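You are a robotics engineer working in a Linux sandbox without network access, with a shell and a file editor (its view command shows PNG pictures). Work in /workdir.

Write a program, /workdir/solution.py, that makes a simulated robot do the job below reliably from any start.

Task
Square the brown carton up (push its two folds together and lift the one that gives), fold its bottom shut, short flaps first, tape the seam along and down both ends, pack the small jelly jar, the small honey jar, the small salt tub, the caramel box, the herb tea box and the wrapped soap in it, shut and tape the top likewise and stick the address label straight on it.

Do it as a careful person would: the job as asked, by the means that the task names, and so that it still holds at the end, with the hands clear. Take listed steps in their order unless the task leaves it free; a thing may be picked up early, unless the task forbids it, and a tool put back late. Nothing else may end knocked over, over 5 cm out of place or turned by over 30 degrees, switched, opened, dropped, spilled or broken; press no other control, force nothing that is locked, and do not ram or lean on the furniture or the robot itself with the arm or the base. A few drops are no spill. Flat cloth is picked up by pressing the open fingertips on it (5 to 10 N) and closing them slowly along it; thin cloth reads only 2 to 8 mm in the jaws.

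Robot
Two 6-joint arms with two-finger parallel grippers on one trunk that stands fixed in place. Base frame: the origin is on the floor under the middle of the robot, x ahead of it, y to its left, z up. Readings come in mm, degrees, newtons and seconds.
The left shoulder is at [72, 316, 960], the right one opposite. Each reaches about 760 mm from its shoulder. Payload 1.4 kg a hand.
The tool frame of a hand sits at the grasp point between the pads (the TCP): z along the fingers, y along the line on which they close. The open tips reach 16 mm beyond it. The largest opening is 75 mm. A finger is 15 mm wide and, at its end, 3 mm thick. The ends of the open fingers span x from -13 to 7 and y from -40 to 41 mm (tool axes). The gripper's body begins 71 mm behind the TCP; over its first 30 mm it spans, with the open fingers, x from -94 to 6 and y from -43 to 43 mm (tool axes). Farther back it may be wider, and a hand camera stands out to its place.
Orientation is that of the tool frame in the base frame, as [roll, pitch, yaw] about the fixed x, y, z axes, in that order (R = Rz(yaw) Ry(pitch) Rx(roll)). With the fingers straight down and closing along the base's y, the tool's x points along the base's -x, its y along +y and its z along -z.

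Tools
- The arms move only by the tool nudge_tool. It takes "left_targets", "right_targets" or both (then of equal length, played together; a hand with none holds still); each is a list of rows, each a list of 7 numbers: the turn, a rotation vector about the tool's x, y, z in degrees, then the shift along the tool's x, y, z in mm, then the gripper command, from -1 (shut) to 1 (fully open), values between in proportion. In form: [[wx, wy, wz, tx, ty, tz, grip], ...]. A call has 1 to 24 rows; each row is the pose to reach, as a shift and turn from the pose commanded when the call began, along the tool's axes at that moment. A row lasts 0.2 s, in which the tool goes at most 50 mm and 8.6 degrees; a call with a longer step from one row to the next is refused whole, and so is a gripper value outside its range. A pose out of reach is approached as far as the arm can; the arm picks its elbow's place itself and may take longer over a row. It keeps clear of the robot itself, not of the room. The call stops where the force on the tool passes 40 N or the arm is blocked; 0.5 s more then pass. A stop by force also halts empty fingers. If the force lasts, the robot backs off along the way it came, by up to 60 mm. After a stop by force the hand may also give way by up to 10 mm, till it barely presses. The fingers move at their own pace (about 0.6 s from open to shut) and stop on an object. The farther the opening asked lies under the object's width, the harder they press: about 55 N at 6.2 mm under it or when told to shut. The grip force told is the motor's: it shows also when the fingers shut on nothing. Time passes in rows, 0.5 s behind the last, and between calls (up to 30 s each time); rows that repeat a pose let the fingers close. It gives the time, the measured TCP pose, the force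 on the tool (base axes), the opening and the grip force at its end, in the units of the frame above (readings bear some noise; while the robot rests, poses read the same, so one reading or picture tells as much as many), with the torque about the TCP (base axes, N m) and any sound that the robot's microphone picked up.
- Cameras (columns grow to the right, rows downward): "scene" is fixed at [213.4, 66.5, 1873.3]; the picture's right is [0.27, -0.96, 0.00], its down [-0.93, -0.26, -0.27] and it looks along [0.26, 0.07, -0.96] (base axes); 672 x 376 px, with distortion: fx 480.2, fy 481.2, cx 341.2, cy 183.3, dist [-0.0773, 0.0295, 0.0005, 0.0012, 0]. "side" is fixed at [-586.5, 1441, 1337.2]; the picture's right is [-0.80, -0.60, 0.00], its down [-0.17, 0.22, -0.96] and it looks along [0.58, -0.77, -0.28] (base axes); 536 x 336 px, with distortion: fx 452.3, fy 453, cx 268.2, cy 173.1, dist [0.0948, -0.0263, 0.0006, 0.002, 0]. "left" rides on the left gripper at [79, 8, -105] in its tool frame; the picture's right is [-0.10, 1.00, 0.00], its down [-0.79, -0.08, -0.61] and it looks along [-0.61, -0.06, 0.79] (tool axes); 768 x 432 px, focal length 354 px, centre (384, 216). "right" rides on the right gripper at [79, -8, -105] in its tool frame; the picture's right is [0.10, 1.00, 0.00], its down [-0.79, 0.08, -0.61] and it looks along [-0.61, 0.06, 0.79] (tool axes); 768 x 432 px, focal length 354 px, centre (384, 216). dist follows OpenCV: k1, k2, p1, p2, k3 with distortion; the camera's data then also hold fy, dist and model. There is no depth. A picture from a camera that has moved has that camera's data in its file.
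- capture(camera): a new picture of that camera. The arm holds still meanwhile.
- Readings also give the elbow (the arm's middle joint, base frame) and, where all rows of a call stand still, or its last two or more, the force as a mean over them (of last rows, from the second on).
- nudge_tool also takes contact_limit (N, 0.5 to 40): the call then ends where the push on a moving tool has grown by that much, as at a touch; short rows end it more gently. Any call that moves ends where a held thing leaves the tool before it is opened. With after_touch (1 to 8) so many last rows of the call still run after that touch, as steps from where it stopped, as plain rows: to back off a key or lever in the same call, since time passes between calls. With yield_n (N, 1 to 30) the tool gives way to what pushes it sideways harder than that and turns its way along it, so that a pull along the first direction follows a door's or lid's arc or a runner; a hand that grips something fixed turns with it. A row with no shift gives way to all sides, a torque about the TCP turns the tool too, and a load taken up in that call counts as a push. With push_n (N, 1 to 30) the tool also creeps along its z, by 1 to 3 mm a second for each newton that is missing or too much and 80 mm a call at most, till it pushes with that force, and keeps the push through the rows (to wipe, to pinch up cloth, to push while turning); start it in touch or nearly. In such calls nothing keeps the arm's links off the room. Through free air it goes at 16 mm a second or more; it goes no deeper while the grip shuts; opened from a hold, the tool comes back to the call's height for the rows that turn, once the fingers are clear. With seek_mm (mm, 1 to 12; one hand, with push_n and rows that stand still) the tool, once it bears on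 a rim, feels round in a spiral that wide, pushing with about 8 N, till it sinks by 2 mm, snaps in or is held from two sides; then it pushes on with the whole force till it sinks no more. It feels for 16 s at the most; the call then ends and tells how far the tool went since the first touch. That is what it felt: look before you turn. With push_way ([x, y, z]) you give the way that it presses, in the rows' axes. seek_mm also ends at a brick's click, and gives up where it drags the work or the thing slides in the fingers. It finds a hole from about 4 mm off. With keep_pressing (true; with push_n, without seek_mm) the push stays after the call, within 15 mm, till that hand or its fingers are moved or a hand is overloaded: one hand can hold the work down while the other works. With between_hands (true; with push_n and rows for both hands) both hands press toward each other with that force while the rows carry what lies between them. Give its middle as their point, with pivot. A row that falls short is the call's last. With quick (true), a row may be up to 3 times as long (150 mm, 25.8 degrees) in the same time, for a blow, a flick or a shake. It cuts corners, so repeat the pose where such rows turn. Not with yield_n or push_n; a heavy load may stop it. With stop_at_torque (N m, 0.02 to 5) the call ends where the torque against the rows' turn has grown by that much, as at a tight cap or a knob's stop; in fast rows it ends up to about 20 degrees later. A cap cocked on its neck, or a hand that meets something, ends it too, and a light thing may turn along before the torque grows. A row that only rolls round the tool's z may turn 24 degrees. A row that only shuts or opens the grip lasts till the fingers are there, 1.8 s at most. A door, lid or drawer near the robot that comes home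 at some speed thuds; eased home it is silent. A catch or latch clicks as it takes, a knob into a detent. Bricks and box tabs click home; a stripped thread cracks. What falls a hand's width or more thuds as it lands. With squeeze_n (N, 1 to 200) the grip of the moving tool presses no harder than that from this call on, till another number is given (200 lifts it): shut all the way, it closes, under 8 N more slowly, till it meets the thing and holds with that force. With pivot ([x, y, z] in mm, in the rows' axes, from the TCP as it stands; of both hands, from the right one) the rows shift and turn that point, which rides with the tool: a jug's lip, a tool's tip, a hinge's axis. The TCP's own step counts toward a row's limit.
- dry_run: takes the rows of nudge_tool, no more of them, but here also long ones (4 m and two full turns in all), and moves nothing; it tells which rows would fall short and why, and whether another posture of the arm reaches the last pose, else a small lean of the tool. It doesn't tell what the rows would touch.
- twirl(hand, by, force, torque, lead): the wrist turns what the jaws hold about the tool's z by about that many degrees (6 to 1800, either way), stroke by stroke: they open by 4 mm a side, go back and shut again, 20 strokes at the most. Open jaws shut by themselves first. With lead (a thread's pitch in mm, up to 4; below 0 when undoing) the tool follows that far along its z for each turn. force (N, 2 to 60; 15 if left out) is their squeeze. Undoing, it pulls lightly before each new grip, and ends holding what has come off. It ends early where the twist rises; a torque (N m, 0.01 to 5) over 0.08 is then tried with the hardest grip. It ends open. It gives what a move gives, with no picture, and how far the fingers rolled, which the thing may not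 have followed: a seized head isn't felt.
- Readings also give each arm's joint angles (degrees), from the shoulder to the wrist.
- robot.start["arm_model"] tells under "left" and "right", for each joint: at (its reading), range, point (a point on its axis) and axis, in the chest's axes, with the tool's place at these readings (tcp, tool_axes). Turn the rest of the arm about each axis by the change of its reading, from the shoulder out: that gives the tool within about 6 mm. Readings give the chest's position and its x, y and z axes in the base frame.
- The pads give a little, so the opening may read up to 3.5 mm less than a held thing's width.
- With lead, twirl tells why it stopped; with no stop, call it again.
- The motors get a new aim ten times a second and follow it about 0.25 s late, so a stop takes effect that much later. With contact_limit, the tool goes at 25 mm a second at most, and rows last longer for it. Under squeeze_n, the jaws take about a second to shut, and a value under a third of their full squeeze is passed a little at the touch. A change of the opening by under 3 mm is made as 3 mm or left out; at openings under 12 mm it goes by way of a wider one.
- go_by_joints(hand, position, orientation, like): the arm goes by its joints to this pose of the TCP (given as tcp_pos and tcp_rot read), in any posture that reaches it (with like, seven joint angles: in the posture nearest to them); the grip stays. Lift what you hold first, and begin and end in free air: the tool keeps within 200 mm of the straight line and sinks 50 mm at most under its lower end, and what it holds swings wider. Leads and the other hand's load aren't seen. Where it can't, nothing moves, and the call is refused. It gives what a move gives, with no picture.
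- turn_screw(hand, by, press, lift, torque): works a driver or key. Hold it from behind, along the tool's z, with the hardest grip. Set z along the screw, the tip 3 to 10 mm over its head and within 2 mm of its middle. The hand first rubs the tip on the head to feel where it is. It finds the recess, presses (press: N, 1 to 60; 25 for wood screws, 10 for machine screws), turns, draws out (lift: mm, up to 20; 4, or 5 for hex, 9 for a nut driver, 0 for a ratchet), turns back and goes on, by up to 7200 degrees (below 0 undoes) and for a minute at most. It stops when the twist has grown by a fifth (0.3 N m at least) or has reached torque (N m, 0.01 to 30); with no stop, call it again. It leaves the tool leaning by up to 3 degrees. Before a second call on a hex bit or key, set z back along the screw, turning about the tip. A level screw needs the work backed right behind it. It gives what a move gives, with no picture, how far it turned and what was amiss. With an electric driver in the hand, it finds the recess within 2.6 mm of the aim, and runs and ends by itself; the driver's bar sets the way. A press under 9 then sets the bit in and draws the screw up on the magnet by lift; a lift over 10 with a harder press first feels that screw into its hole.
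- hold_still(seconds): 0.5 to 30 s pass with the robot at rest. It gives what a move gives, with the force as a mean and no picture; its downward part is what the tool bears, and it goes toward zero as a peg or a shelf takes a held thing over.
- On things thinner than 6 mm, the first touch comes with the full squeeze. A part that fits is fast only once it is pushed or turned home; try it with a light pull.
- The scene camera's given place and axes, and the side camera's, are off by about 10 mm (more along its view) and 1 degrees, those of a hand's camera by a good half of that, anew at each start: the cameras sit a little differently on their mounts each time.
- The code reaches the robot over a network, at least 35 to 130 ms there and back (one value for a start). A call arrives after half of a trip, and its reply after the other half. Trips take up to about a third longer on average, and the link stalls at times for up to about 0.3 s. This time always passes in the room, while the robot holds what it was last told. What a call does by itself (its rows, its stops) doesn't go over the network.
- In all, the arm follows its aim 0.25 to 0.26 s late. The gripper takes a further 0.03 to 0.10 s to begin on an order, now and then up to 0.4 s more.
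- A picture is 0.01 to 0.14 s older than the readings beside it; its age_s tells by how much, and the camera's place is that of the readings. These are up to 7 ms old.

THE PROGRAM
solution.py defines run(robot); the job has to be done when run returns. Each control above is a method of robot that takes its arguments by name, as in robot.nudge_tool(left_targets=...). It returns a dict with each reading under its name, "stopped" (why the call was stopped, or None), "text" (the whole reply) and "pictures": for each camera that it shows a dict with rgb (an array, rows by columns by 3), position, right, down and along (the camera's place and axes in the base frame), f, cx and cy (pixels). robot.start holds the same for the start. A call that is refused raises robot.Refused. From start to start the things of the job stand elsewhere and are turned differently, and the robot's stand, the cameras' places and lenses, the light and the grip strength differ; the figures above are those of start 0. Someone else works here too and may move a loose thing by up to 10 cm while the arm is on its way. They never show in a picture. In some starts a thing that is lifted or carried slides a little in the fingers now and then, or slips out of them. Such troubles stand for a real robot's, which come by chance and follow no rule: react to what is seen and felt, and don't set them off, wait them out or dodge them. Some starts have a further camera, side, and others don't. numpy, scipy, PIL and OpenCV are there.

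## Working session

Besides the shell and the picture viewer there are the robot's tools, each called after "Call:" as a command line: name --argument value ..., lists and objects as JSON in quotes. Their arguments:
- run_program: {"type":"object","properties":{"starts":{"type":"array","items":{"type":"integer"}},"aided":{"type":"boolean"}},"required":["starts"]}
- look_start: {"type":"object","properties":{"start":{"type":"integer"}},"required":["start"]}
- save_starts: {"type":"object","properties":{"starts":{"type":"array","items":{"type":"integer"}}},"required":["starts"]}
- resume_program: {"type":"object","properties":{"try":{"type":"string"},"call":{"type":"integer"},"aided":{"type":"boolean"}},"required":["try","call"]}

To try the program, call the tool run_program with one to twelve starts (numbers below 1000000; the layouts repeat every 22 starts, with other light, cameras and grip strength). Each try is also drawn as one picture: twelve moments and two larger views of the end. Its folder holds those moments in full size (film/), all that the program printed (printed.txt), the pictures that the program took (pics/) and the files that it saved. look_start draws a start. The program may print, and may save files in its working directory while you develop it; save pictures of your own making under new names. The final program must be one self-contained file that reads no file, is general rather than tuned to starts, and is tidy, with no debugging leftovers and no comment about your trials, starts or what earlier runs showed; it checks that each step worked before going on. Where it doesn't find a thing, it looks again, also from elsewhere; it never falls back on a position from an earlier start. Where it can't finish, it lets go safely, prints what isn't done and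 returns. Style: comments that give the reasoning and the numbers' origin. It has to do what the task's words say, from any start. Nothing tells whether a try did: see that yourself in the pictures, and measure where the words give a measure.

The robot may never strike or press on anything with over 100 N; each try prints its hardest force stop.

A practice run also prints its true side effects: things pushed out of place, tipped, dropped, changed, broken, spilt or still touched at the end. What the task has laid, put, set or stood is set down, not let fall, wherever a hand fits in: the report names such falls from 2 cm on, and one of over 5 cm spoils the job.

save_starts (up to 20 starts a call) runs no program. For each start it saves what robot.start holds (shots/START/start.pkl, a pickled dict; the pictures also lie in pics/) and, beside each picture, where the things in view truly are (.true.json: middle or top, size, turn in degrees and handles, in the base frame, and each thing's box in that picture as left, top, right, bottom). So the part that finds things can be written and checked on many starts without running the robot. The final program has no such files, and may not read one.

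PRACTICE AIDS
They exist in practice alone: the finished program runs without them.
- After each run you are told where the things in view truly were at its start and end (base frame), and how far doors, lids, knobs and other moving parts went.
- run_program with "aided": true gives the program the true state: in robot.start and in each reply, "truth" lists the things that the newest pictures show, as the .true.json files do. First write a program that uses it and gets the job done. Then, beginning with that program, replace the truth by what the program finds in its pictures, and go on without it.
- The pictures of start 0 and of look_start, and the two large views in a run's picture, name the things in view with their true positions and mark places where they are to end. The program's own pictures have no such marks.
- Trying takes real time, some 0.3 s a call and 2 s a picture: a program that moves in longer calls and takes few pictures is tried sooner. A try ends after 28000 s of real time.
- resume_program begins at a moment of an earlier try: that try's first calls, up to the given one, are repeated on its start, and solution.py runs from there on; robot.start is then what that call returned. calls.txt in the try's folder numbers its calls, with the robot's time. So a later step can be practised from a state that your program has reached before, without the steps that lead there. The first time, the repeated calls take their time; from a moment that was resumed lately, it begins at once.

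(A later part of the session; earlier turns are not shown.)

```bash
cd /workdir; cat src/d_things.py src/f_carry.py
```

```text
# =====================================================================================
# The things of the job. Sizes are measured; colour classes take
# warm = (r - b) / sum, green = (2 g - r - b) / sum and the brightness, all against the table.
# =====================================================================================
def card(warm, green, bright):
    return ramp(warm, 0.04, 0.18)


def lit_card(warm, green, bright):
    return np.clip(warm * bright / 0.22, 0, 1.3)


def brown(warm, green, bright):
    return np.minimum(ramp(warm, 0.05, 0.11), ramp(abs(green), 0.11, 0.07))


def vivid(warm, green, bright):
    return ramp(np.hypot(warm, green), 0.03, 0.17)


def grey(warm, green, bright):
    return np.minimum(ramp(np.hypot(warm, green), 0.07, 0.035), ramp(bright, 1.7, 1.3))


def gold(warm, green, bright):
    return np.minimum(ramp(warm, 0.07, 0.13), ramp(green, 0.045, 0.085))


def amber(warm, green, bright):
    return np.minimum(ramp(warm, 0.15, 0.25), ramp(green, -0.03, 0.01))


def orange(warm, green, bright):
    return np.minimum(ramp(warm, 0.22, 0.3), ramp(abs(green + 0.07), 0.09, 0.05))


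def red(warm, green, bright):
    return ramp(green, -0.12, -0.22)


def blue(warm, green, bright):
    return ramp(warm, -0.05, -0.16)


def leaf(warm, green, bright):
    return ramp(green - warm, 0.03, 0.13)


def white(warm, green, bright):
    return np.minimum(ramp(bright, 0.95, 1.65), ramp(np.hypot(warm, green), 0.13, 0.07))


def dark(warm, green, bright):
    return np.minimum(ramp(bright, 0.9, 0.7), ramp(warm, 0.0, -0.06))


LONG, SHORT, FLAP, CARD = 220.0, 150.0, 76.0, 4.0
HALF = SHORT / 2 + CARD  # from the seam to a long wall's outside
RIM = {'a': 47.0, 'n': 50.5}  # the flaps' creases over the walls' middle: short and long flaps
FLAPS = ('a+', 'a-', 'n+', 'n-')


class Carton(Thing):
    """x: the walls' middle (2), the long walls' heading, the walls' angle (90 is square), 4 flap angles.

    a runs along the long walls and n across them; a flap is named by the side that it hangs on.
    Lying on a long wall or on end, it has the flaps at work toward the robot; otherwise they are on top.
    """
    spread = V(25, 25, 10, 10, 6, 6, 6, 6)
    reaches, enough = (20, 14, 10, 7, 5, 3), (0.45, 60)

    def __init__(self, x, state):
        super().__init__('carton', card, np.array(x, float))
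        self.state = state  # 'lying', 'on flaps', 'on end' or 'upright'

    def placed(self, x):
        """The middle and the axes: along the long walls, across them, toward the flaps at work."""
        a = toward(x[2])
        if self.state == 'lying':
            return V(x[0], x[1], TABLE + CARD + SHORT / 2 * sind(x[3])), a, Z, np.cross(a, Z)
        if self.state == 'on end':
            return V(x[0], x[1], TABLE + CARD + LONG / 2), Z, np.cross(Z, a), -a
        return V(x[0], x[1], TABLE + RIM['n'] + (FLAP if self.state == 'on flaps' else CARD)), a, np.cross(Z, a), Z

    def panels(self, x):
        """Blocks for the walls, the flaps at work and the other flaps."""
        middle, a, n, w = self.placed(x)
        d = n * sind(x[3]) + a * cosd(x[3])
        walls, flaps, lower = [], [], []
        for key, angle in zip(FLAPS, x[4:]):
            sign, rim = (1 if key[1] == '+' else -1), RIM[key[0]]
            run, length, shift = (d, SHORT, a * LONG / 2) if key[0] == 'a' else (a, LONG, d * SHORT / 2)
            out = np.cross(run, w)
            out = out * np.sign(out @ shift) * sign
            wall = middle + sign * shift + out * CARD / 2
            walls.append(block(wall, (length / 2, rim, CARD / 2), np.c_[run, w, out]))
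            for group, up, t in ((flaps, w, angle), (lower, -w, 90 * (self.state in ('on end', 'upright')))):
                reach, face = up * cosd(t) - out * sind(t), up * sind(t) + out * cosd(t)
                hinge = wall + up * rim - out * CARD / 2
                group.append(block(hinge + reach * FLAP / 2 + face * CARD / 2,
                                   (length / 2 - 3, FLAP / 2, CARD / 2), np.c_[run, reach, face]))
        return walls, flaps, lower

    def parts(self, x):
        return [corners(b) for group in self.panels(x) for b in group]

    def blocks(self):
        return sum(self.panels(self.x), [])

    @property
    def yaws(self):
        return self.x[2] + np.arange(-48, 49, 8)

    def probes(self):
        walls, flaps, lower = self.panels(np.r_[0, 0, 0, self.x[3:]])
        inside = np.concatenate([corners(block(b[0], b[1] * V(.8, .7, 0), b[2]))[::2] for b in walls + lower])
        outside = np.concatenate([corners(b) for b in walls]) * V(1.35, 1.45, 0)
        if self.state == 'lying':
            outside = grid((-145, 145), (-100, 0, 100), [0])
        if self.state == 'on end':
            outside = grid((-110, -40, 30), (-115, 115), [220])
        return [(inside - Z * TABLE, card, 1), (outside[::4 if len(outside) > 8 else 1], card, 0)]

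    @property
    def top(self):
        """The middle of the face that the shut flaps make."""
        return self.placed(self.x)[0] + Z * (RIM['n'] + 2)

    def expect(self, **angles):
        """Sets flap angles, named far (a+), near (a-), left (n+) and right (n-)."""
        for name, angle in angles.items():
            self.x[4 + ('far', 'near', 'left', 'right').index(name)] = angle


class Sheet(Thing):
    """The upper faces of the flat carton. Its cut edges lie in shadow, so these give the sharper outline."""
    spread = V(40, 40, 10)
    reaches, enough = (20, 14, 8, 5, 3), (0.3, 60)
    yaws = np.arange(-150, -29, 6)

    def __init__(self, x=None):
        super().__init__('flat carton', lit_card, x)

    def parts(self, x):
        a = toward(x[2])  # to the right; the short wall lies on the left and slopes down to its fold
        faces = []
        for u0, u1, w0, w1 in ((-185, -35, -47, 47), (-35, 185, -50.5, 50.5), (-182, -39, 47, 123),
                               (-182, -39, -123, -47), (-31, 181, 50.5, 126.5), (-31, 181, -126.5, -50.5)):
            faces.append(np.array([V(x[0], x[1], TABLE + 13 + min(u + 35, 0) * 0.035) + a * u + np.cross(Z, a) * w
                                   for u in (u0, u1) for w in (w0, w1)]))
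        return faces

    def blocks(self):
        return [block(self.p + Z * 7, (185, 127, 7), rot(Z, self.x[2]))]

    def probes(self):
        inside = grid(np.linspace(-165, 165, 6), np.linspace(-108, 108, 4), [10])
        outside = np.r_[grid((-205, 205), (-90, 0, 90), [5]), grid(np.linspace(-150, 150, 4), (-147, 147), [5])]
        return [(inside, card, 1), (outside, card, 0)]


def ring(radius, z, count=8):
    return toward(np.arange(count) * 360 / count) * radius + Z * z


def rim(half_length, half_width, z):
    u, w = np.linspace(-half_length, half_length, 9), np.linspace(-half_width, half_width, 7)
    return np.r_[grid(u, w[[0, -1]], [z]), grid(u[[0, -1]], w, [z])]


def local(x, points):
    """Points given in a thing's own axes (heights over the table), in the base frame."""
    return V(x[0], x[1], TABLE) + np.asarray(points, float) @ rot(Z, x[2]).T


# Length, width and height, whether it is round, the colour of its top and that of its sides.
GOODS = {'herb tea box': (V(50, 50, 64), False, leaf, leaf), 'jelly jar': (V(52, 52, 62), True, gold, red),
         'salt tub': (V(50, 50, 60), True, brown, blue), 'caramel box': (V(52, 40, 60), False, vivid, orange),
         'honey jar': (V(52, 52, 62), True, gold, amber), 'soap': (V(54, 42, 34), False, white, None)}


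class Item(Thing):
    def __init__(self, name):
        self.size, self.round, self.top, self.side = GOODS[name]
        super().__init__(name, vivid if self.side else white)
        self.weight = 1.5 if self.round else 0.7
        self.turns = (0,) if self.round else range(0, 90 if self.size[0] == self.size[1] else 180, 30)

    def solid(self, x):
        length, width, height = self.size
        if self.round:
            return local(x, np.r_[ring(width / 2, 0, 20), ring(width / 2, height - 12, 20), ring(24, height, 20)])
        return local(x, grid((-length / 2, length / 2), (-width / 2, width / 2), (0, height)))

    def parts(self, x):
        # The soap's sides are as grey as the table: only its top stands out.
        return [self.solid(x) if self.side else self.solid(x)[1::2]]

    def bulk(self):
        return [self.solid(self.x)]

    def blocks(self):
        return [block(self.p + Z * self.size[2] / 2, self.size / 2, rot(Z, self.x[2]))]

    def probes(self):
        height = self.size[2]
        return [(ring(13, height, 6), self.top, 1), (ring(50, height), self.top, 0), (ring(60, 0), grey, 1)] \
            + [(ring(20, 12), self.side, 1)] * bool(self.side)


class Gun(Thing):
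    """x: the middle of the handle and the heading from there toward the roller. It lies on its side."""
    AXIS = 29.0  # the height of its middle plane
    yaws = np.arange(0, 360, 8)

    def __init__(self, x=None):
        super().__init__('tape gun', vivid, x)

    def parts(self, x):
        handle = np.r_[grid((-55, 69), (-12, 12), (17, 43)), grid((-55, 69), (-8, 8), (13, 47))]
        return [local(x, handle), local(x, np.r_[ring(53.5, 4, 24), ring(53.5, 55, 24)] + V(132, 25, 0))]

    def bulk(self):
        return self.parts(self.x) + [local(self.x, grid((190, 247), (-46, 0), (4, 54)))]

    def blocks(self):
        return [block(local(self.x, middle), half, rot(Z, self.x[2])) for middle, half in
                (((10, 0, 29), (66, 12, 17)), ((133, 20, 29), (54, 59, 29)), ((215, -23, 29), (33, 24, 29)))]

    def probes(self):
        return [(grid((-45, 0, 45), [0], [38]), red, 1), (ring(22, 54, 6) + V(133, 25, 0), red, 1),
                (np.r_[grid((-45, 0, 45), (-30, 30), [38]), ring(47, 54) + V(133, 25, 0)], red, 0)]


class Label(Thing):
    """x: the label's middle on its feeder, and the heading from its free end to its far end."""
    yaws = np.arange(-60, 61, 8)

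    def __init__(self, height=75.0):
        super().__init__('label', white)
        self.height = height

    def parts(self, x):
        return [local(x, grid((-57, 57), (-38, 38), [self.height]))]

    def bulk(self):
        return [corners(b) for b in self.blocks()]

    def blocks(self):
        return [block(local(self.x, (26, 0, 37.5)), (59, 60, 37.5), rot(Z, self.x[2])),
                block(local(self.x, (-40, 0, 74)), (17, 38, 1), rot(Z, self.x[2]))]

    def probes(self):
        return [(grid((-50, -15, 15, 50), (-30, 30), [self.height]), white, 1),
                (np.r_[grid((-5, 30, 65), (-49, 49), [self.height]), grid([70], (-25, 0, 25), [self.height])], dark, 1)]


class Board(Thing):
    """The card of instructions, 410 x 300, which leans back by 30 degrees. x: its foot's middle and facing."""
    yaws = np.arange(-16, 17, 4)
    LEAN = rot(Y, 30)

    def __init__(self):
        super().__init__('instruction board', brown)

    def face(self, points):
        return V(*[(0, -u, w) for u, w in points]) @ self.LEAN.T + Z * 8

    def parts(self, x):
        return [local(x, self.face([(u, w) for u in (-205, 205) for w in (0, 300)]))]

    def blocks(self):
        return [block(local(self.x, self.face([(0, 150)])[0] + X * 40), (40, 205, 150), rot(Z, self.x[2]) @ self.LEAN)]

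    def probes(self):
        drawn = [(u + d, w) for u, w in ((-152, 213), (-52, 222), (48, 226), (148, 228), (-150, 128), (-52, 138),
                                         (48, 120), (-100, 32), (100, 62)) for d in (-15, 15)]
        blank = [(u, w) for u in (-105, 0, 100) for w in (130, 225)] + [(u, w) for u in (-150, -50, 50, 150)
                                                                        for w in (90, 178)] + [(0, 50), (150, 135)]
        return [(self.face(drawn), brown, 1), (self.face(blank), brown, 0)]

    def bulk(self):
        return []

    def confirm(self, views, others, pose):
        self.x = pose
        return self.score > 0.3


def locate(views, thing, others, near=None, within=130):
    """Searches the table, or the part round `near`, and fits the best match. Tells whether it is convincing."""
    step = 10
    xs, ys = (np.arange(230, 960, step), np.arange(-650, 800, step)) if near is None else \
        (np.arange(c - within, c + within + 1, step) for c in near[:2])
    poses, score = search(views, thing.probes(), xs, ys, thing.yaws,
                          [b for o in others if o is not thing and o.x is not None for b in o.blocks()])
    before, trials = thing.x, [(False, 0, 0, thing.x)]
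    for _ in range(3):
        pose, thing.score = poses[score.argmax()], score.max()
        if thing.score < 0.015 or max(trial[:2] for trial in trials) > (True, thing.enough[0] + 0.12):
            break
        for turn in thing.turns:
            thing.x = before
            trials.append((thing.confirm(views, others, pose + Z * turn), thing.support, thing.found, thing.x))
        score = score * (norm((poses - pose) * V(1, 1, 2 * (len(thing.yaws) > 1))) > 40)
    good, thing.support, thing.found, x = max(trials, key=lambda trial: trial[:2])
    thing.x = x if good else before
    return good


def find_fence(views):
    """The y at which the grey table ends on the right. A fence may stand right there."""
    ys = np.arange(-440, -800, -10.0)
    points = grid(np.arange(430, 800, 20), ys, [TABLE]).reshape(-1, len(ys), 3)
    total, count = (a.sum(0) for a in sightings(views, grey, points))
    share = total / (count + 1)
    return ys[np.cumsum(share - 0.45).argmax()]
# =====================================================================================
# Carrying the goods
# =====================================================================================
PINCH = V(-3, 0, 6)  # the middle of what the pads touch in a shallow grip
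DEPTH = 15.0  # how far under a thing's top that point goes


def grips(item):
    """Tool axes that close level on the item: from all sides, leaning about the closing line."""
    headings = np.arange(0, 360, 15) if item.round else item.x[2] + np.arange(0, 360, 90)
    return np.array([tool(lean, yaw=h) for h in headings for lean in (0, -10, 10, -20, 20, 30, 40, 50)])


def rate_grips(bot, arm, item, Rs, p):
    """The merit of coming down with these tool axes on the item as it would stand at p."""
    tcps = (p + Z * (item.size[2] - DEPTH) - Rs @ PINCH)[:, None] + V(0 * Z, 65 * Z)
    merit = bot.rate(arm, tcps, Rs[:, None], 75, bot.obstacles(item), 8, False, weight=3)
    return merit + 12 * (-Rs[:, 2, 2] - 1)


def width_in(item, R):
    return item.size[1] if item.round else abs(R[:, 1] @ rot(Z, item.x[2])) @ item.size


def take(bot, arm, item, choose):
    """Picks the item up with the tool axes that choose() gives for it as it stands."""
    for _ in range(4):
        R, yaw = choose(), item.x[2]
        bot.go(arm, item.p + Z * (item.size[2] + 55), R, 1, point=PINCH)
        if follow(bot, item, arm) > 25 or not item.round and abs(wrap(item.x[2] - yaw, 90)) > 20:
            continue
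        R = R if item.round else rot(Z, wrap(item.x[2] - yaw, 90)) @ R
        p, width = item.p + Z * (item.size[2] - DEPTH), width_in(item, R)
        bot.play({arm: arm.plan([(p + Z * 40, R), (p + Z * 15,), (p,)], PINCH, step=20)})
        if arm.at(PINCH)[2] < p[2] + 8:  # otherwise a finger stands on something
            # Thin cartons are spoilt by a hard grip; glass is heavier and takes more.
            bot.play({arm: arm.plan([(None, None, -1)])}, squeeze_n=25 if item.round else 12)
            if abs(arm.gap - width + 1) < 6:
                arm.load = item.weight, PINCH + R.T @ Z * (DEPTH - item.size[2] / 2)
                arm.held, item.grasp = V((*(PINCH + R.T @ Z * (27 + DEPTH - item.size[2])), 27)), (R, item.x[2])
                bot.move(arm, p + Z * 80, point=PINCH, step=25)
                if arm.gap > width - 8:
                    bot.things.remove(item)
                    return
                arm.load = arm.held = None
        bot.play({arm: arm.plan([(None, None, 1), (p + Z * 80,)], PINCH)})
    raise Failed(f'the {item.name} could not be picked up')


def put(bot, arm, item, p, R, rise=70):
    """Sets the held item down at p with the tool at R. Tells whether it stayed in the hand that long."""
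    width, grip = width_in(item, item.grasp[0]), p + Z * (item.size[2] - DEPTH)
    bot.go(arm, grip + Z * rise, R, point=PINCH)
    held = arm.gap > width - 8
    if held:
        bot.play({arm: arm.plan([(grip + Z * 15,)], PINCH, step=25) + arm.plan([(grip,)], PINCH, rows=1)})
        held = arm.gap > width - 8
    arm.load = arm.held = None
    bot.play({arm: arm.plan([(None, None, opening(min(75, width + 12)))])}, squeeze_n=200)
    bot.move(arm, grip + Z * rise, point=PINCH, step=25)
    item.x = V(p[0], p[1], item.grasp[1] + heading(R @ item.grasp[0].T @ X))
    bot.things.append(item)
    return held


def hand_for(bot, item):
    return bot.left if item.round else bot.right


def easiest(bot, items):
    """Of these items the one that leaves the hand most room, or a neighbour that has to go first."""
    def merit(item):
        return rate_grips(bot, hand_for(bot, item), item, grips(item), item.p).max()

    best = max(items, key=merit)
    if merit(best) > 12:
        return best
    return max([item for item in bot.items if item in bot.things and norm(item.p - best.p) < 110], key=merit)


def set_aside(bot, item, zone):
    """Moves an item to a free place outside the zone where the upright hand reaches it well."""
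    arm = hand_for(bot, item)
    spots = grid(np.arange(max(bot.edge + 60, 290), 620, 15), np.arange(bot.fence + 85, 660, 15), [TABLE])
    out = norm((spots - base(arm.side)) * LEVEL)
    room = distance(spots + Z * 30, bot.obstacles(item))
    merit = np.minimum(room, 85) + np.minimum(distance(spots, zone) - 40, 0) * 3 - 0.02 * norm(spots - item.p) \
        - np.maximum(out - 450, 0) * 0.5 - np.maximum(270 - out, 0)
    spot = spots[merit.argmax()]
    turns = np.array([rot(Z, turn) for turn in range(-90, 91, 15)])

    def places(R):
        return rate_grips(bot, arm, item, turns @ R, spot) - 0.02 * abs(np.arange(-90, 91, 15))

    def choose():
        Rs = grips(item)
        merit = rate_grips(bot, arm, item, Rs, item.p)
        return Rs[max(merit.argsort()[-10:], key=lambda i: merit[i] + places(Rs[i]).max())]

    take(bot, arm, item, choose)
    put(bot, arm, item, spot, turns[places(item.grasp[0]).argmax()] @ item.grasp[0])


def clear_for(bot, arm, poses, gap=75):
    """Sets aside the goods that this arm would meet at these poses."""
    zone = [block(middle * LEVEL + Z * TABLE, (radius, radius, 99)) for pose in poses
            for middle, radius in zip(*arm.balls(arm.reach(*pose)[0], gap)) if middle[2] - radius < TABLE + 70]
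    for item in bot.items:
        if zone and item in bot.things and distance(item.p, zone) < 28:
            set_aside(bot, item, zone + work_zone(bot)[2:])
```

```bash
cd /workdir; cat src/g_open.py; cat src/j_turn.py
```

```text
# =====================================================================================
# Making room, squaring the carton up and standing it on its top flaps
# =====================================================================================
def fixtures(bot):
    return bot.obstacles(bot.carton, *bot.items)


def flap_grip(carton, side=-1):
    """Where and how the left hand holds the near short flap, or the right hand the right long one.

    It leans along the flap, so that it can do so before and after a quarter turn, and holds so far
    toward one corner that the fingers' flared roots stay clear of the flap at the other.
    """
    flap, off, lean = (1, 43, 35) if side < 0 else (3, 15, 15)
    middle, _, axes = carton.panels(carton.x)[1][flap]
    run, reach, face = axes.T
    return middle + reach * 31 - run * off, frame(-reach * cosd(lean) - run * sind(lean), -side * face)


def choose_places(bot):
    """Where the flat carton is squared, and where it stands for its bottom, for packing and for its top.

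    Standing, the seam has to run at about -29 degrees: then the gun reaches both ends and the left hand still
    fits beside it. Each place is the one near the best for the arms that the fixtures and the table's edge leave.
    """
    L, R, blocks = bot.left, bot.right, fixtures(bot)

    def rate(arm, poses, gap):
        merit = bot.rate(arm, V(*[p for p, _ in poses])[:, None], V(*[A for _, A in poses])[:, None], gap, blocks,
                         other=((), ()))
        return merit + 2 * np.minimum(merit - 20, 0)

    def room(xs, points, enough):
        gaps = V(*[distance(local(x, points), blocks[1:]).min() for x in xs])
        return np.minimum(gaps, enough) + 10 * np.minimum(gaps - 12, 0)

    xs = grid(np.arange(420, 541, 15), np.arange(-125, 41, 15), (-114, -106, -98, -90, -82))
    merit = room(xs, np.r_[rim(185, 127, 10), rim(140, 90, 10)], 25) - 0.06 * norm((xs - V(470, -70, -94)) * V(1, 1, 3))
    merit -= np.maximum(0, bot.edge + 70 + 185 * abs(cosd(xs[:, 2])) - xs[:, 0])
    for arm, A, at, gap in ((L, tool(5, -35), (-205, 0, 25), 0), (R, tool(5), (205, 0, 25), 0),
                            (R, tool(25, -10), (10, 0, 142), 0), (R, tool(22, 35), (-70, 0, 125), 75)):
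        merit += rate(arm, [(local(x, at + rot(Z, 90) @ A @ -TIP), rot(Z, x[2] + 90) @ A) for x in xs], gap)
    merit += rate(L, [flap_grip(Carton((*local(x, -65 * X)[:2], x[2], 82, 0, 0, 0, 0), 'lying')) for x in xs], 20)
    bot.flat_place, bot.places = xs[merit.argmax()], {}
    xs = grid(np.arange(420, 541, 10), np.arange(-75, 61, 10), (-25, -29, -33, -37))
    free = room(xs, rim(130, 82, 40), 45) - 0.6 * np.maximum(0, bot.edge + 115 - xs[:, 0])
    for job, state, best in (('bottom', 'on flaps', (450, -25, -29)), ('packing', 'upright', (460, 5, -33)),
                             ('top', 'upright', (500, -35, -29))):
        cartons = [Carton((*x, 90, 0, 0, 0, 0), state) for x in xs]
        merit = free - 0.12 * norm((xs - best) * V(1, 1, 6)) + rate(L, [flap_grip(c) for c in cartons], 20)
        if job == 'packing':
            merit += 0.3 * rate(R, [flap_grip(c, 1) for c in cartons], 20)
        else:
            merit += sum(rate(R, [gun_hand(c, along, DOWN, angle) for c in cartons], 24) for along, angle in ((END, 96), (-END, 38)))
            merit -= 2 * np.maximum(0, 0.15 * xs[:, 1] - xs[:, 2] - 31)
        bot.places[job] = xs[merit.argmax()]


def drag_way(bot):
    """Poses of the sheet from where it lies to its place, bent round what stands in the way."""
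    t, blocks = np.linspace(0, 1, 9)[:, None], fixtures(bot)[1:]
    straight = bot.carton.x + (bot.flat_place - bot.carton.x) * t

    def merit(bend):
        room = V(*[distance(local(x, rim(185, 127, 10)), blocks).min() for x in straight + 4 * t * (1 - t) * bend])
        return np.minimum(room, 15).sum() - 0.1 * norm(bend * V(1, 1, 3))

    return straight + 4 * t * (1 - t) * max(grid((-50, -25, 0, 25), (-40, 0, 40), (-10, 0, 10)), key=merit)


def work_zone(bot, way=()):
    """Where no goods may stand: the sheet's way, the hands at its folds, and the carton as it is swung round."""
    zone = [block(local(x, 0 * X), (190, 132, 99), rot(Z, x[2])) for x in way]
    zone.append(block(local(bot.flat_place, (-35, 0, 0)), (265, 135, 99), rot(Z, bot.flat_place[2])))
    zone.append(block(local(bot.flat_place, (-185, -200, 0)), (55, 100, 99), rot(Z, bot.flat_place[2])))
    return zone + [block(local(x, 0 * X), (125, 125, 99), rot(Z, turn)) for x in bot.places.values() for turn in (0, 30, 60)]


def make_room(bot):
    zone = work_zone(bot, drag_way(bot))
    for _ in range(12):
        items = [item for item in bot.items if distance(item.p, zone) < 30]
        if not items:
            return
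        set_aside(bot, easiest(bot, items), zone)


def drag(bot):
    """Slides the sheet to its place under two fingertips. They press with 5 N, which takes 1.6 N to drag."""
    sheet, spots = bot.carton, V((-85, -25, 12), (85, -25, 13))
    for _ in range(4):
        watch(bot, *bot.arms)
        follow(bot, sheet, None, *bot.arms)
        if norm((sheet.x - bot.flat_place) * V(1, 1, 3)) < 25:
            return
        make_room(bot)
        paths = V(*[local(x, spots) for x in drag_way(bot)]).swapaxes(0, 1)
        for arm, path in zip(bot.arms, paths):
            Rs = V(*[tool(ahead, 12 * arm.side, yaw=yaw * arm.side) for ahead in range(0, 50, 10) for yaw in (0, 20)])
            merit = bot.rate(arm, path[None] - (Rs @ TIP)[:, None], Rs[:, None], 0, fixtures(bot)) - 10 * Rs[:, 0, 2]
            bot.go(arm, path[0] + Z * 50, Rs[merit.argmax()], -1, point=TIP)
        if follow(bot, sheet, None, *bot.arms) > 25:
            continue
        bot.move_both(*[(path[0] + Z * 5,) for path in paths], point=TIP, step=20)
        plans = {}
        for arm, path in zip(bot.arms, paths):
            pulls = [(b, None, None, 1.6 * (b - a) / max(norm(b - a), 2) - 5 * Z) for a, b in zip(path, path[1:])]
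            plans[arm] = arm.plan([(path[0], None, None, -5 * Z)] + pulls + [(None, None, None, -5 * Z)], TIP, rows=2)
        bot.play(plans)
        bot.move_both(*[(path[-1] + Z * 70, None, None, 0 * X) for path in paths], point=TIP, rows=4)
    raise Failed('the flat carton could not be slid into reach')


CAP = V(-3, -10, 2)  # where a corner of the carton sits between the open fingers


def open_tube(bot):
    """Pushes the folds together and lifts the right one, which gives, up and over to the hinges' limit.

    The folds are round and only give when the left finger bears low on its fold and the right one high.
    The left finger is the stop; the right one pushes along the diagonal, ever less as the tube opens.
    """
    L, R, sheet = bot.left, bot.right, bot.carton
    for _ in range(3):
        a, yaw = toward(sheet.x[2]), sheet.x[2] + 90
        stop = sheet.p - a * 185
        bot.go(L, stop - a * 22 + Z * 50, tool(5, -35, yaw=yaw), -1, point=TIP)
        bot.go(R, stop + a * 392 + Z * 50, tool(5, yaw=yaw), -1, point=TIP)
        if follow(bot, sheet, None, L, R) < 8:
            break
    a = toward(sheet.x[2])
    stop = sheet.p - a * 185

    def corner(angle):
        return stop + a * (LONG + SHORT * cosd(angle)) + Z * (CARD + SHORT * sind(angle))

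    def push(angle, force, offset, left_axes=None, right_axes=None, point=TIP):
        diagonal = unit(stop - corner(angle)) * force
        bot.play({L: L.plan([(None, left_axes, None, -diagonal * LEVEL - Z)], TIP, rows=4),
                  R: R.plan([(corner(angle) + offset, right_axes, None, diagonal)], point, rows=4)})

    bot.move_both((stop - a * 15 + Z * 5,), (stop + a * 385 + Z * 2,), point=TIP, rows=3)
    bot.move_both((stop - a * 3 + Z * 5, None, None, 3 * a - 2 * Z),
                  (stop + a * 373 + Z * 2, None, None, -3 * a - Z), point=TIP, rows=3)
    bot.move_both((None, None, None, 12 * a - 3 * Z), (None, None, None, -12 * a - Z), point=TIP, rows=3)
    bot.move(R, stop + a * 373 + Z * 25, force=-12 * a, point=TIP, rows=3)
    for force in (17, 21, 25):
        bot.move_both((None, None, None, force * a - 3 * Z), (None, None, None, -force * a), point=TIP, rows=2)
    for angle, force in ((13, 18), (22, 14), (32, 12), (45, 9), (60, 7), (75, 5), (90, 4), (100, 3)):
        push(angle, force, 4 * a - 10 * Z, tool(5, -max(35, angle - 62), yaw=yaw), tool(5 + angle / 5, -angle / 10, yaw=yaw))
        st(bot)
    # The card springs back to about 50 degrees. From there the open fingers cap the corner and press it right over.
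    bot.play({R: R.plan([(corner(angle) + 4 * a - 10 * Z, None, None, 0 * X) for angle in (85, 70, 55, 40)]
                        + [(corner(40) + 30 * a + 40 * Z,)], TIP, step=15)})
    st(bot)
    bot.move(R, corner(48) + 30 * a + 40 * Z, tool(15, 35, yaw=yaw), 1, point=CAP)
    bot.move(R, corner(48) + 4 * a + 4 * Z, point=CAP, step=15)
    for angle, force in ((60, 5), (75, 4), (90, 3)):
        push(angle, force, 4 * a + 4 * Z, point=CAP)
    bot.play({L: L.plan([(None, None, None, a - Z)], TIP, rows=4),
              R: R.plan([(corner(105) + 4 * a + 4 * Z, None, None, -a - 7 * Z)], CAP, rows=4)})
    clear = stop - a * 90 + Z * 130
    bot.move(L, clear, L.reaching(tool(5, -30, yaw=yaw), clear, point=TIP), force=0 * X, point=TIP)
    bot.play({R: R.plan([(corner(angle) + 4 * a + 4 * Z, tool(22, 35, yaw=yaw), None, -8 * Z) for angle in (120, 135)],
                        CAP, step=10)})
    st(bot)
    bot.call('hold_still', seconds=15)  # the creases take a set with time
    bot.play({R: R.plan([(corner(angle) + 4 * a + 4 * Z, None, None, 0 * X) for angle in (120, 105, 90)]
                        + [(corner(85) + 50 * a + 60 * Z,)], CAP, step=10)})
    tube = Carton((*(stop + a * (LONG / 2 + 12))[:2], sheet.x[2], 80, 0, 0, 0, 0), 'lying')
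    bot.things[0] = bot.carton = tube
    watch(bot, L, R)
    follow(bot, tube, None, L, R)


def seize_flap(bot, arm):
    carton = bot.carton

    def above():
        grip, R = flap_grip(carton, arm.side)
        up = carton.placed(carton.x)[3]
        return {arm: (grip + up * 55 + Z * 130 * (1 - up[2]), rot(R[:, 1], 15) @ R if up[2] < 1 else R)}

    for _ in range(3):
        hover(bot, carton, above, 0.2, also=[bot.other(arm)])
        (grip, R), w = flap_grip(carton, arm.side), carton.placed(carton.x)[3]
        bot.move(arm, grip + w * 42 + Z * 12 * (1 - w[2]), rot(R[:, 1], 8 * (1 - w[2]) + 1e-6) @ R)
        bot.move(arm, grip, R, step=12)
        bot.play({arm: arm.plan([(None, None, -1)])}, squeeze_n=200)
        if 1 < arm.gap < 8:
            return
        let_go(bot, arm)
    raise Failed('the flap was missed')


def let_go(bot, arm):
    """Opens the fingers on a flap and draws them off it."""
    bot.move(arm, grip=0, force=0 * X)
    clear = arm.aim[0] + bot.carton.placed(bot.carton.x)[3] * 50
    bot.move(arm, clear, arm.reaching(arm.aim[1], clear), step=25)


def stand(bot, arm, place, state):
    """The hand takes a flap and swings the carton to this place, with the flaps at work on top."""
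    carton = bot.carton
    seize_flap(bot, arm)
    (grip, R), middle = flap_grip(carton, arm.side), carton.placed(carton.x)[0]
    arm.load = 1.2, R.T @ (middle - grip)
    goal = Carton(np.r_[place, carton.x[3:]], state)
    turn, ways = rotvec(flap_grip(goal, arm.side)[1] @ R.T), []
    end, bulk = goal.placed(goal.x)[0], np.concatenate(carton.parts(carton.x)) - middle
    for t in np.linspace(0, 1, 6):
        T = rv(turn * t)
        p = (middle + (end - middle) * t) * LEVEL + Z * (TABLE + 25 - 15 * t - (bulk @ T[2]).min())
        ways.append((p + T @ (grip - middle), T @ R))
    bot.play({arm: arm.plan(ways, step=25, turn=5)})
    arm.load = None
    bot.move(arm, end + T @ (grip - middle) - Z * 3, step=8)
    bot.move(arm, *arm.pose())  # wherever it has come down, the hand neither carries nor presses it
    bot.things[0] = bot.carton = goal


def slide(bot, place):
    """The left hand takes the near flap and slides the carton to this place, which takes up to 5 N when it is full."""
    L, carton = bot.left, bot.carton
    seize_flap(bot, L)
    for _ in range(4):
        change = place - carton.x[:3]
        if norm(change * V(1, 1, 4)) < 20:
            return
        (p, R), middle = L.pose(), carton.p
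        bot.creep(L, [(middle + change * LEVEL * t + T @ (p - middle), T @ R, None, 0 * X)
                      for t in np.linspace(0, 1, 3 + int(norm(change * V(1, 1, 4)) / 15))[1:]
                      for T in [rot(Z, change[2] * t)]], 0 * X, most=8, rows=2)
        bot.move(L, *L.pose(), force=0 * X)
        carton.x[:3] = place
        follow(bot, carton, None, bot.right)
# =====================================================================================
# Turning the carton over. On its flaps it offers nothing to grip, so it is pinched by its long walls
# and rolled onto its far end. The fingers' backs are slippery: the right hand bears it with the edge
# of a pad, and the left fingertip only backs that up. On end, it is taken by a flap.
# =====================================================================================
PAD = V(-3, -37.5, 16)  # the end of the right hand's outer pad
SQUEEZE = 6.0  # from about 9 N on, the soft arms twist aside
# The pinch, 30 mm from the top and the near end, as the carton rolls over the flaps' edge: how far along the
# seam from the carton's middle, how high, and how far the right hand leans back. It turns with the carton at first.
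ROLL = ((-80, 149, 58), (-78, 175, 54), (-72, 205, 45), (-62, 231, 30), (-45, 250, 12), (-10, 245, 10), (25, 232, 10),
        (55, 215, 10), (75, 200, 10), (88, 187, 10))


def backing_axes(bot):
    """The left tool's axes against the seam. It leans well into its wall and stays beside what the carton sweeps."""
    x, turn = bot.carton.x, rot(Z, bot.carton.x[2])
    Rs = V(*[rot(z, spin) @ frame(z, Y) for tilt in (45, 55, 65) for az in range(-90, -39, 10) for spin in range(0, 360, 20)
             for z in [toward(az) * sind(tilt) - Z * cosd(tilt)]])
    spots = local(x, [(along, HALF + off, height) for along, height, _ in ROLL[::3] for off in (0, 25)])
    swept = block(local(x, 150 * Z), (250, HALF, 200), turn)
    merit = bot.rate(bot.left, spots - (turn @ Rs @ TIP)[:, None], (turn @ Rs)[:, None], 0, fixtures(bot) + [swept], 12, other=((), ()))
    return Rs[(merit - 20 * Rs[:, 1, 2]).argmax()]


def tip_over(bot):
    L, R, carton = bot.left, bot.right, bot.carton
    backing = backing_axes(bot)

    def ways(along, height, lean, off=0, force=0):
        turn = rot(Z, carton.x[2])
        # The pad bites while it is within about 40 degrees of the wall. The other finger stays behind the end wall.
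        bearing = frame(Y * sind(40) + (X * sind(lean) - Z * cosd(lean)) * cosd(40), Y)
        # Pushing a little higher, the left finger keeps its side from sagging.
        return {L: (local(carton.x, (along, HALF + off, height + 6)), turn @ backing, -1, -force * turn[:, 1]),
                R: (local(carton.x, (along, -HALF - off, height)), turn @ bearing, 1, force * turn[:, 1])}

    def pinch(*step):
        bot.play({arm: arm.plan([way], point, rows=3) for (arm, way), point in zip(ways(*step).items(), (TIP, PAD))})
        tt(bot, step)

    for _ in range(4):
        for (arm, way), point in zip(ways(*ROLL[0], 30).items(), (TIP, PAD)):
            bot.go(arm, *way[:3], point=point)
        if follow(bot, carton, None, L, R) < 15:
            break
    for off, force in ((10, 0), (-1, 0), (0, 2), (0, SQUEEZE)):
        pinch(*ROLL[0], off, force)
    if abs(norm(L.at(TIP) - R.at(PAD)) - 2 * HALF) > 16:
        raise Failed('the carton is not between the fingers')
    for step in ROLL[1:]:
        pinch(*step, 0, SQUEEZE)
    along, height, lean = ROLL[-1]
    for step in ((height, lean, 0, 2), (height + 3, lean, 0), (height + 20, lean + 10, 25)):
        pinch(along, *step)
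    bot.things[0] = bot.carton = Carton((*local(carton.x, X * (along - 22))[:2], carton.x[2], 90, 0, 0, 0, 0), 'on end')
    watch(bot, L, R)
    follow(bot, bot.carton, None, L, R)


def set_upright(bot):
    stand(bot, bot.right, bot.places['packing'], 'upright')
    let_go(bot, bot.right)
    watch(bot, *bot.arms)
    follow(bot, bot.carton, None, *bot.arms)
```

```bash
cd /workdir; cat src/h_fold.py
```

```text
# =====================================================================================
# Folding the four flaps that are on top. The empty carton slides at under 1 N, so one hand
# always takes up what the other pushes. Flaps spring back to about 0.6 of how far they went,
# which is why each is held until the next one lies over it.
# =====================================================================================
TORQUE = {'a': 0.27, 'n': 0.4}  # N m that bend a short and a long flap


def crease(carton, key):
    """The middle of a flap's crease, the way out of the carton there, and the way along the crease."""
    middle, half, axes = carton.panels(carton.x)[0][FLAPS.index(key)]
    run, up, out = axes.T
    return middle + up * half[1] - out * CARD / 2, out, run


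def on_flap(carton, key, angle, radius, over=4, along=0):
    hinge, out, run = crease(carton, key)
    return hinge + radius * (Z * cosd(angle) - out * sind(angle)) + over * (out * cosd(angle) + Z * sind(angle)) + along * run


def slope(out, R):
    """How far the hand's outline leans over a flap that it pushes inward, from the vertical."""
    roots = grid((-80, 2), (-26, 26), [-66]) @ R.T
    return np.degrees(np.arctan2(-roots @ out, roots[:, 2]).max())


def plough(carton, key, R, angle, along=0):
    """The fingertip's place and push with which the hand's outline holds a flap's edge at this angle."""
    out = crease(carton, key)[1]
    lean = max(slope(out, R), angle)
    radius = FLAP * cosd(lean - angle) if lean > angle else FLAP - 17
    return (on_flap(carton, key, angle, FLAP, along=along) - 17 * (Z * cosd(lean) - out * sind(lean)),
            -(out * cosd(lean) + Z * sind(lean)) * TORQUE[key[0]] * 1000 / radius)


def astride(carton, lean, twist=0):
    """Tool axes that close across the left long flap, which is bent in by `twist`, with the tips leant ahead."""
    _, out, run = crease(carton, 'n+')
    return frame((out * sind(twist) - Z * cosd(twist)) * cosd(lean) + run * sind(lean), out * cosd(twist) + Z * sind(twist))


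def inner_tip(gap):
    return TIP - Y * (max(gap, 4) / 2 + 1.5)


def lift(bot, *arms, height=90):
    plans = {}
    for arm in arms:
        p, R = arm.aim
        plans[arm] = arm.plan([(p + Z * height, arm.reaching(R, p + Z * height), None, 0 * X)], step=30)
    bot.play(plans)


def pusher(arm, carton, key, along, tilt, az, camera):
    """Tool axes, given against the seam's heading, for a push from over this flap's edge to where it lies flat."""
    return arm.reaching(leaning(tilt, carton.x[2] + az, carton.x[2] + camera), on_flap(carton, key, 0, 95, 22, along),
                        on_flap(carton, key, 90, 57, 0, along), point=TIP)


def press_down(bot, arm, height, point=TIP, most=15):
    """Bears on harder until the point, which is aimed lower, is down at this height.

    Tells whether it presses there, give or take the 7 mm by which the arm's place is in doubt.
    """
    for _ in range(4):
        if arm.at(point)[2] > height:
            bot.creep(arm, [(None,) * 4], point, most=most)
    return arm.at(point)[2] <= height + 7 and arm.felt(point)[2] < -2


def fold_far(bot):
    """The right hand ploughs the far flap in while the left one holds the near flap.

    The flap's corner rubs on a long flap until it has wedged the walls square. In the empty
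    carton it is overbent, so that it rests low enough to keep them so.
    """
    L, R, carton = bot.left, bot.right, bot.carton
    deepest = 118 if carton.state == 'on flaps' else 104
    for _ in range(3):
        hover(bot, carton, lambda: {R: (on_flap(carton, 'a+', 0, 120, 35), pusher(R, carton, 'a+', 0, 40, 55, -96))}, -1, TIP)
        A = R.aim[1]
        bot.move(R, plough(carton, 'a+', A, -12)[0] + Z * 3, A, point=TIP, step=25)
        bot.creep(R, [(p, None, None, f * min(0.8, 0.3 + angle / 30)) for angle in np.linspace(0, deepest, 10)
                      for p, f in [plough(carton, 'a+', A, angle)]],
                  answer=lambda push: L.plan([(None, None, None, -0.7 * push * LEVEL)], rows=1))
        down = press_down(bot, R, carton.top[2] - 6)
        st(bot)
        bot.play({R: R.plan([(plough(carton, 'a+', A, 70)[0] + Z * 5, None, None, 0 * X), (hook(carton, A)[0] + Z * 30,)],
                            TIP, rows=2), L: L.plan([(None, None, None, 0 * X)], rows=3)})
        if down:
            return carton.expect(far=0.6 * deepest - 8)
    raise Failed('the far flap did not fold')


def hook(carton, R):
    """The right fingertip's place and push as a backstop over the far crease."""
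    hinge, out, _ = crease(carton, 'a+')
    lean = slope(out, R)
    return hinge + 3 * out + 2 * Z - 20 * (Z * cosd(lean) - out * sind(lean)), -3 * (out + Z * np.tan(np.radians(lean)))


def fold_near(bot):
    """The left hand stands astride the left long flap and sweeps the near flap down with its inner finger.

    The push is level and the hand nearly upright at first: a hand that leans into its push ducks and jams.
    It ends leaning and near the crease, so that its palm stays behind the end of the long flap.
    """
    L, R, carton = bot.left, bot.right, bot.carton
    hinge, out, run = crease(carton, 'a-')
    hinge, tip = hinge + 14 * run, inner_tip(75)
    bot.move(L, grip=0)
    lift(bot, L, height=50)
    bot.move(L, hinge + out * 20 + Z * 100, astride(carton, 15), 1, point=tip, by_joints=True)
    stop, hold = hook(carton, R.aim[1])
    bot.play({L: L.plan([(hinge + out * 14 + Z * 56,)], tip, rows=3), R: R.plan([(stop, None, None, 0.2 * hold)], TIP, rows=3)})
    # Inward and up from the crease (mm), lean, push inward and down (N):
    steps = ((0, 56, 15, 2, 0), (14, 55, 15, 3.3, 0), (30, 51, 15, 3.5, .8), (42, 46, 15, 3.3, 1.5), (47, 36, 21, 3, 2.5),
             (48, 25, 28, 2.5, 3.5), (47, 15, 35, 1.5, 5), (44, 8, 41, .5, 6.5), (41, 3, 46, 0, 7))
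    bot.creep(L, [(hinge - out * d + Z * h, astride(carton, lean), None, -out * level - Z * down)
                  for d, h, lean, level, down in steps], tip,
              answer=lambda push: R.plan([(None, None, None, hold * np.clip(-push @ out / 3.3, 0.2, 1.5))], TIP, rows=1))
    down = press_down(bot, L, hinge[2] + 9, tip)  # the leaning finger's heel is 7 mm under its middle
    st(bot)
    bot.play({R: R.plan([(stop + Z * 30, None, None, 0 * X), (on_flap(carton, 'a+', 45, 60, 6),)], TIP, rows=2)})
    bot.creep(R, [(on_flap(carton, 'a+', angle, 60), None, None, -4 * Z * (angle > 70)) for angle in (62, 76, 88, 97)])
    down &= press_down(bot, R, hinge[2] + 3)
    carton.expect(near=90, far=90)
    st(bot)
    if not down:
        raise Failed('the short flaps did not fold')


def twist_left(bot):
    """The left hand shuts on the left long flap and twists it in, until it keeps the short ones down by itself."""
    L, R, carton = bot.left, bot.right, bot.carton
    hinge, out, run = crease(carton, 'a-')
    spot, push, rows = hinge - out * 41 + Z * 3, Z * L.pushing[2], []
    for gap, across, twist in ((62, 30, 3), (50, 44, 6), (40, 55, 8), (40, 55, 8), (33, 58, 16), (27, 61, 24), (20, 65, 32),
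                               (13, 68, 41), (7, 70, 49), (0, 70, 57)):
        rows += L.plan([(spot + run * across, astride(carton, 46, twist), opening(gap), push)], inner_tip(gap), rows=1)
    bot.play({L: rows})
    st(bot)
    carton.expect(left=57)
    lift(bot, R)
    bot.move(L, spot + run * 70, astride(carton, 46, 33), point=inner_tip(0))
    carton.expect(left=33, far=86)
    if not 1 < L.gap < 12:
        raise Failed('the long flap is not in the fingers')


def fold_long(bot):
    """Folds the right long flap against the left hand's hold, then the left one."""
    L, R, carton = bot.left, bot.right, bot.carton
    A, held_at, placed = pusher(R, carton, 'n-', 40, 20, 10, -146), L.pose(), carton.x.copy()
    bot.go(R, plough(carton, 'n-', A, 0, 40)[0] + Z * 35 + crease(carton, 'n-')[1] * 12, A, -1, point=TIP)
    hinge, out, run = crease(carton, 'n-')
    bot.move(R, hinge + run * 40 + out * 18 + Z * 60, point=TIP, step=25)

    def ways():
        # Inward and up from the crease (mm), push inward and down (N):
        for d, h, level, down in ((-8, 60, 2, 1), (3, 59, 4.5, 2.5), (16, 56, 5.5, 3.5), (29, 51, 6, 4), (41, 42, 5.5, 5),
                                  (50, 30, 4.5, 6.5), (55, 17, 3, 7.5), (57, 6, 1.5, 9), (57, 2, 0, 12)):
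            p, B = L.pose()  # the carton goes with the hand that holds it
            turn = rotvec(B @ held_at[1].T)[2]
            carton.x[:3] = (p + rot(Z, turn) @ (placed[:3] - held_at[0])) * LEVEL + Z * (placed[2] + turn)
            hinge, out, run = crease(carton, 'n-')
            yield hinge + run * 40 - out * d + Z * h, None, None, -out * level - Z * down

    # The left hand answers as if it reached to where the push is: that takes up its torque too.
    bot.creep(R, ways(), most=16, answer=lambda push: L.plan([(None, None, None, -0.85 * push * LEVEL)],
                                                             (R.at(TIP) - L.aim[0]) @ L.aim[1], rows=1))
    st(bot)
    carton.expect(right=92, left=28)
    bot.move(L, grip=opening(25), force=0 * X, rows=3)
    bot.move(L, L.aim[0] - L.aim[1][:, 2] * 70)
    A = pusher(L, carton, 'n+', -50, 50, 11, -158)
    bot.go(L, plough(carton, 'n+', A, 28, -50)[0] + Z * 35 + crease(carton, 'n+')[1] * 8, A, -1, point=TIP)
    bot.creep(L, [(p, None, None, f * np.clip((angle - 20) / 30, 0, 0.8)) for angle in (18, 32, 46, 60, 73, 85, 92)
                  for p, f in [plough(carton, 'n+', A, angle, -50)]])
    st(bot)
    down = max(arm.at(TIP)[2] for arm in bot.arms) < carton.top[2] + 14
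    lift(bot, L, R)
    carton.expect(left=51, right=51, far=88, near=88)
    if not down:
        raise Failed('the long flaps did not fold')


def astray(carton, place):
    return norm((carton.x[:3] - place) * V(1, 1, 5))


def shove(bot, place, within=22):
    """Pushes the folded carton to its place with a fingertip, each time on the spot of wall that lies farthest out."""
    carton = bot.carton
    spots = V(*[(along, side * HALF, carton.placed(carton.x)[0][2] - TABLE - 12) for along in (-80, 80) for side in (-1, 1)])
    spots = np.r_[spots, spots[:2] * Z + V(-X, X) * (LONG / 2 + CARD)]
    for _ in range(9):
        if astray(carton, place) < within:
            return
        ps, inwards = local(carton.x, spots), V(Y, -Y, Y, -Y, X, -X) @ rot(Z, carton.x[2]).T
        depths = ((local(place, spots) - ps) * inwards).sum(1)
        p, inward, depth = (part[depths.argmax()] for part in (ps, inwards, depths))
        Rs = V(*[leaning(tilt, heading(inward) + az, camera) for tilt in (30, 45, 60) for az in range(-60, 61, 30)
                 for camera in range(0, 360, 30)])
        there = bot.obstacles(carton) + Carton(np.r_[carton.x[:2] + inward[:2] * depth, carton.x[2:]], carton.state).blocks()
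        merits = {arm: bot.rate(arm, (p - inward * 20 - Rs @ TIP)[:, None], Rs[:, None], 0, bot.obstacles())
                  + bot.rate(arm, (p + inward * depth - Rs @ TIP)[:, None], Rs[:, None], 0, there, 10) for arm in bot.arms}
        arm = max(merits, key=lambda arm: merits[arm].max())
        bot.go(arm, p - inward * 20, Rs[merits[arm].argmax()], -1, point=TIP)
        bot.creep(arm, [(p + inward * d, None, None, 0 * X) for d in (*np.arange(0, depth, 12), depth, depth)], most=7)
        bot.move(arm, p + inward * (depth - 20), force=0 * X, point=TIP, rows=3)
        carton.x[:2] += inward[:2] * depth / 2
        watch(bot, arm)
        follow(bot, carton, None, *bot.arms)
    if astray(carton, place) > within + 18:
        raise Failed('the carton could not be pushed into place')


def fold(bot):
    fold_far(bot)
    fold_near(bot)
    twist_left(bot)
    follow(bot, bot.carton, None)
    fold_long(bot)
    watch(bot, *bot.arms)
    follow(bot, bot.carton, None, *bot.arms)
```

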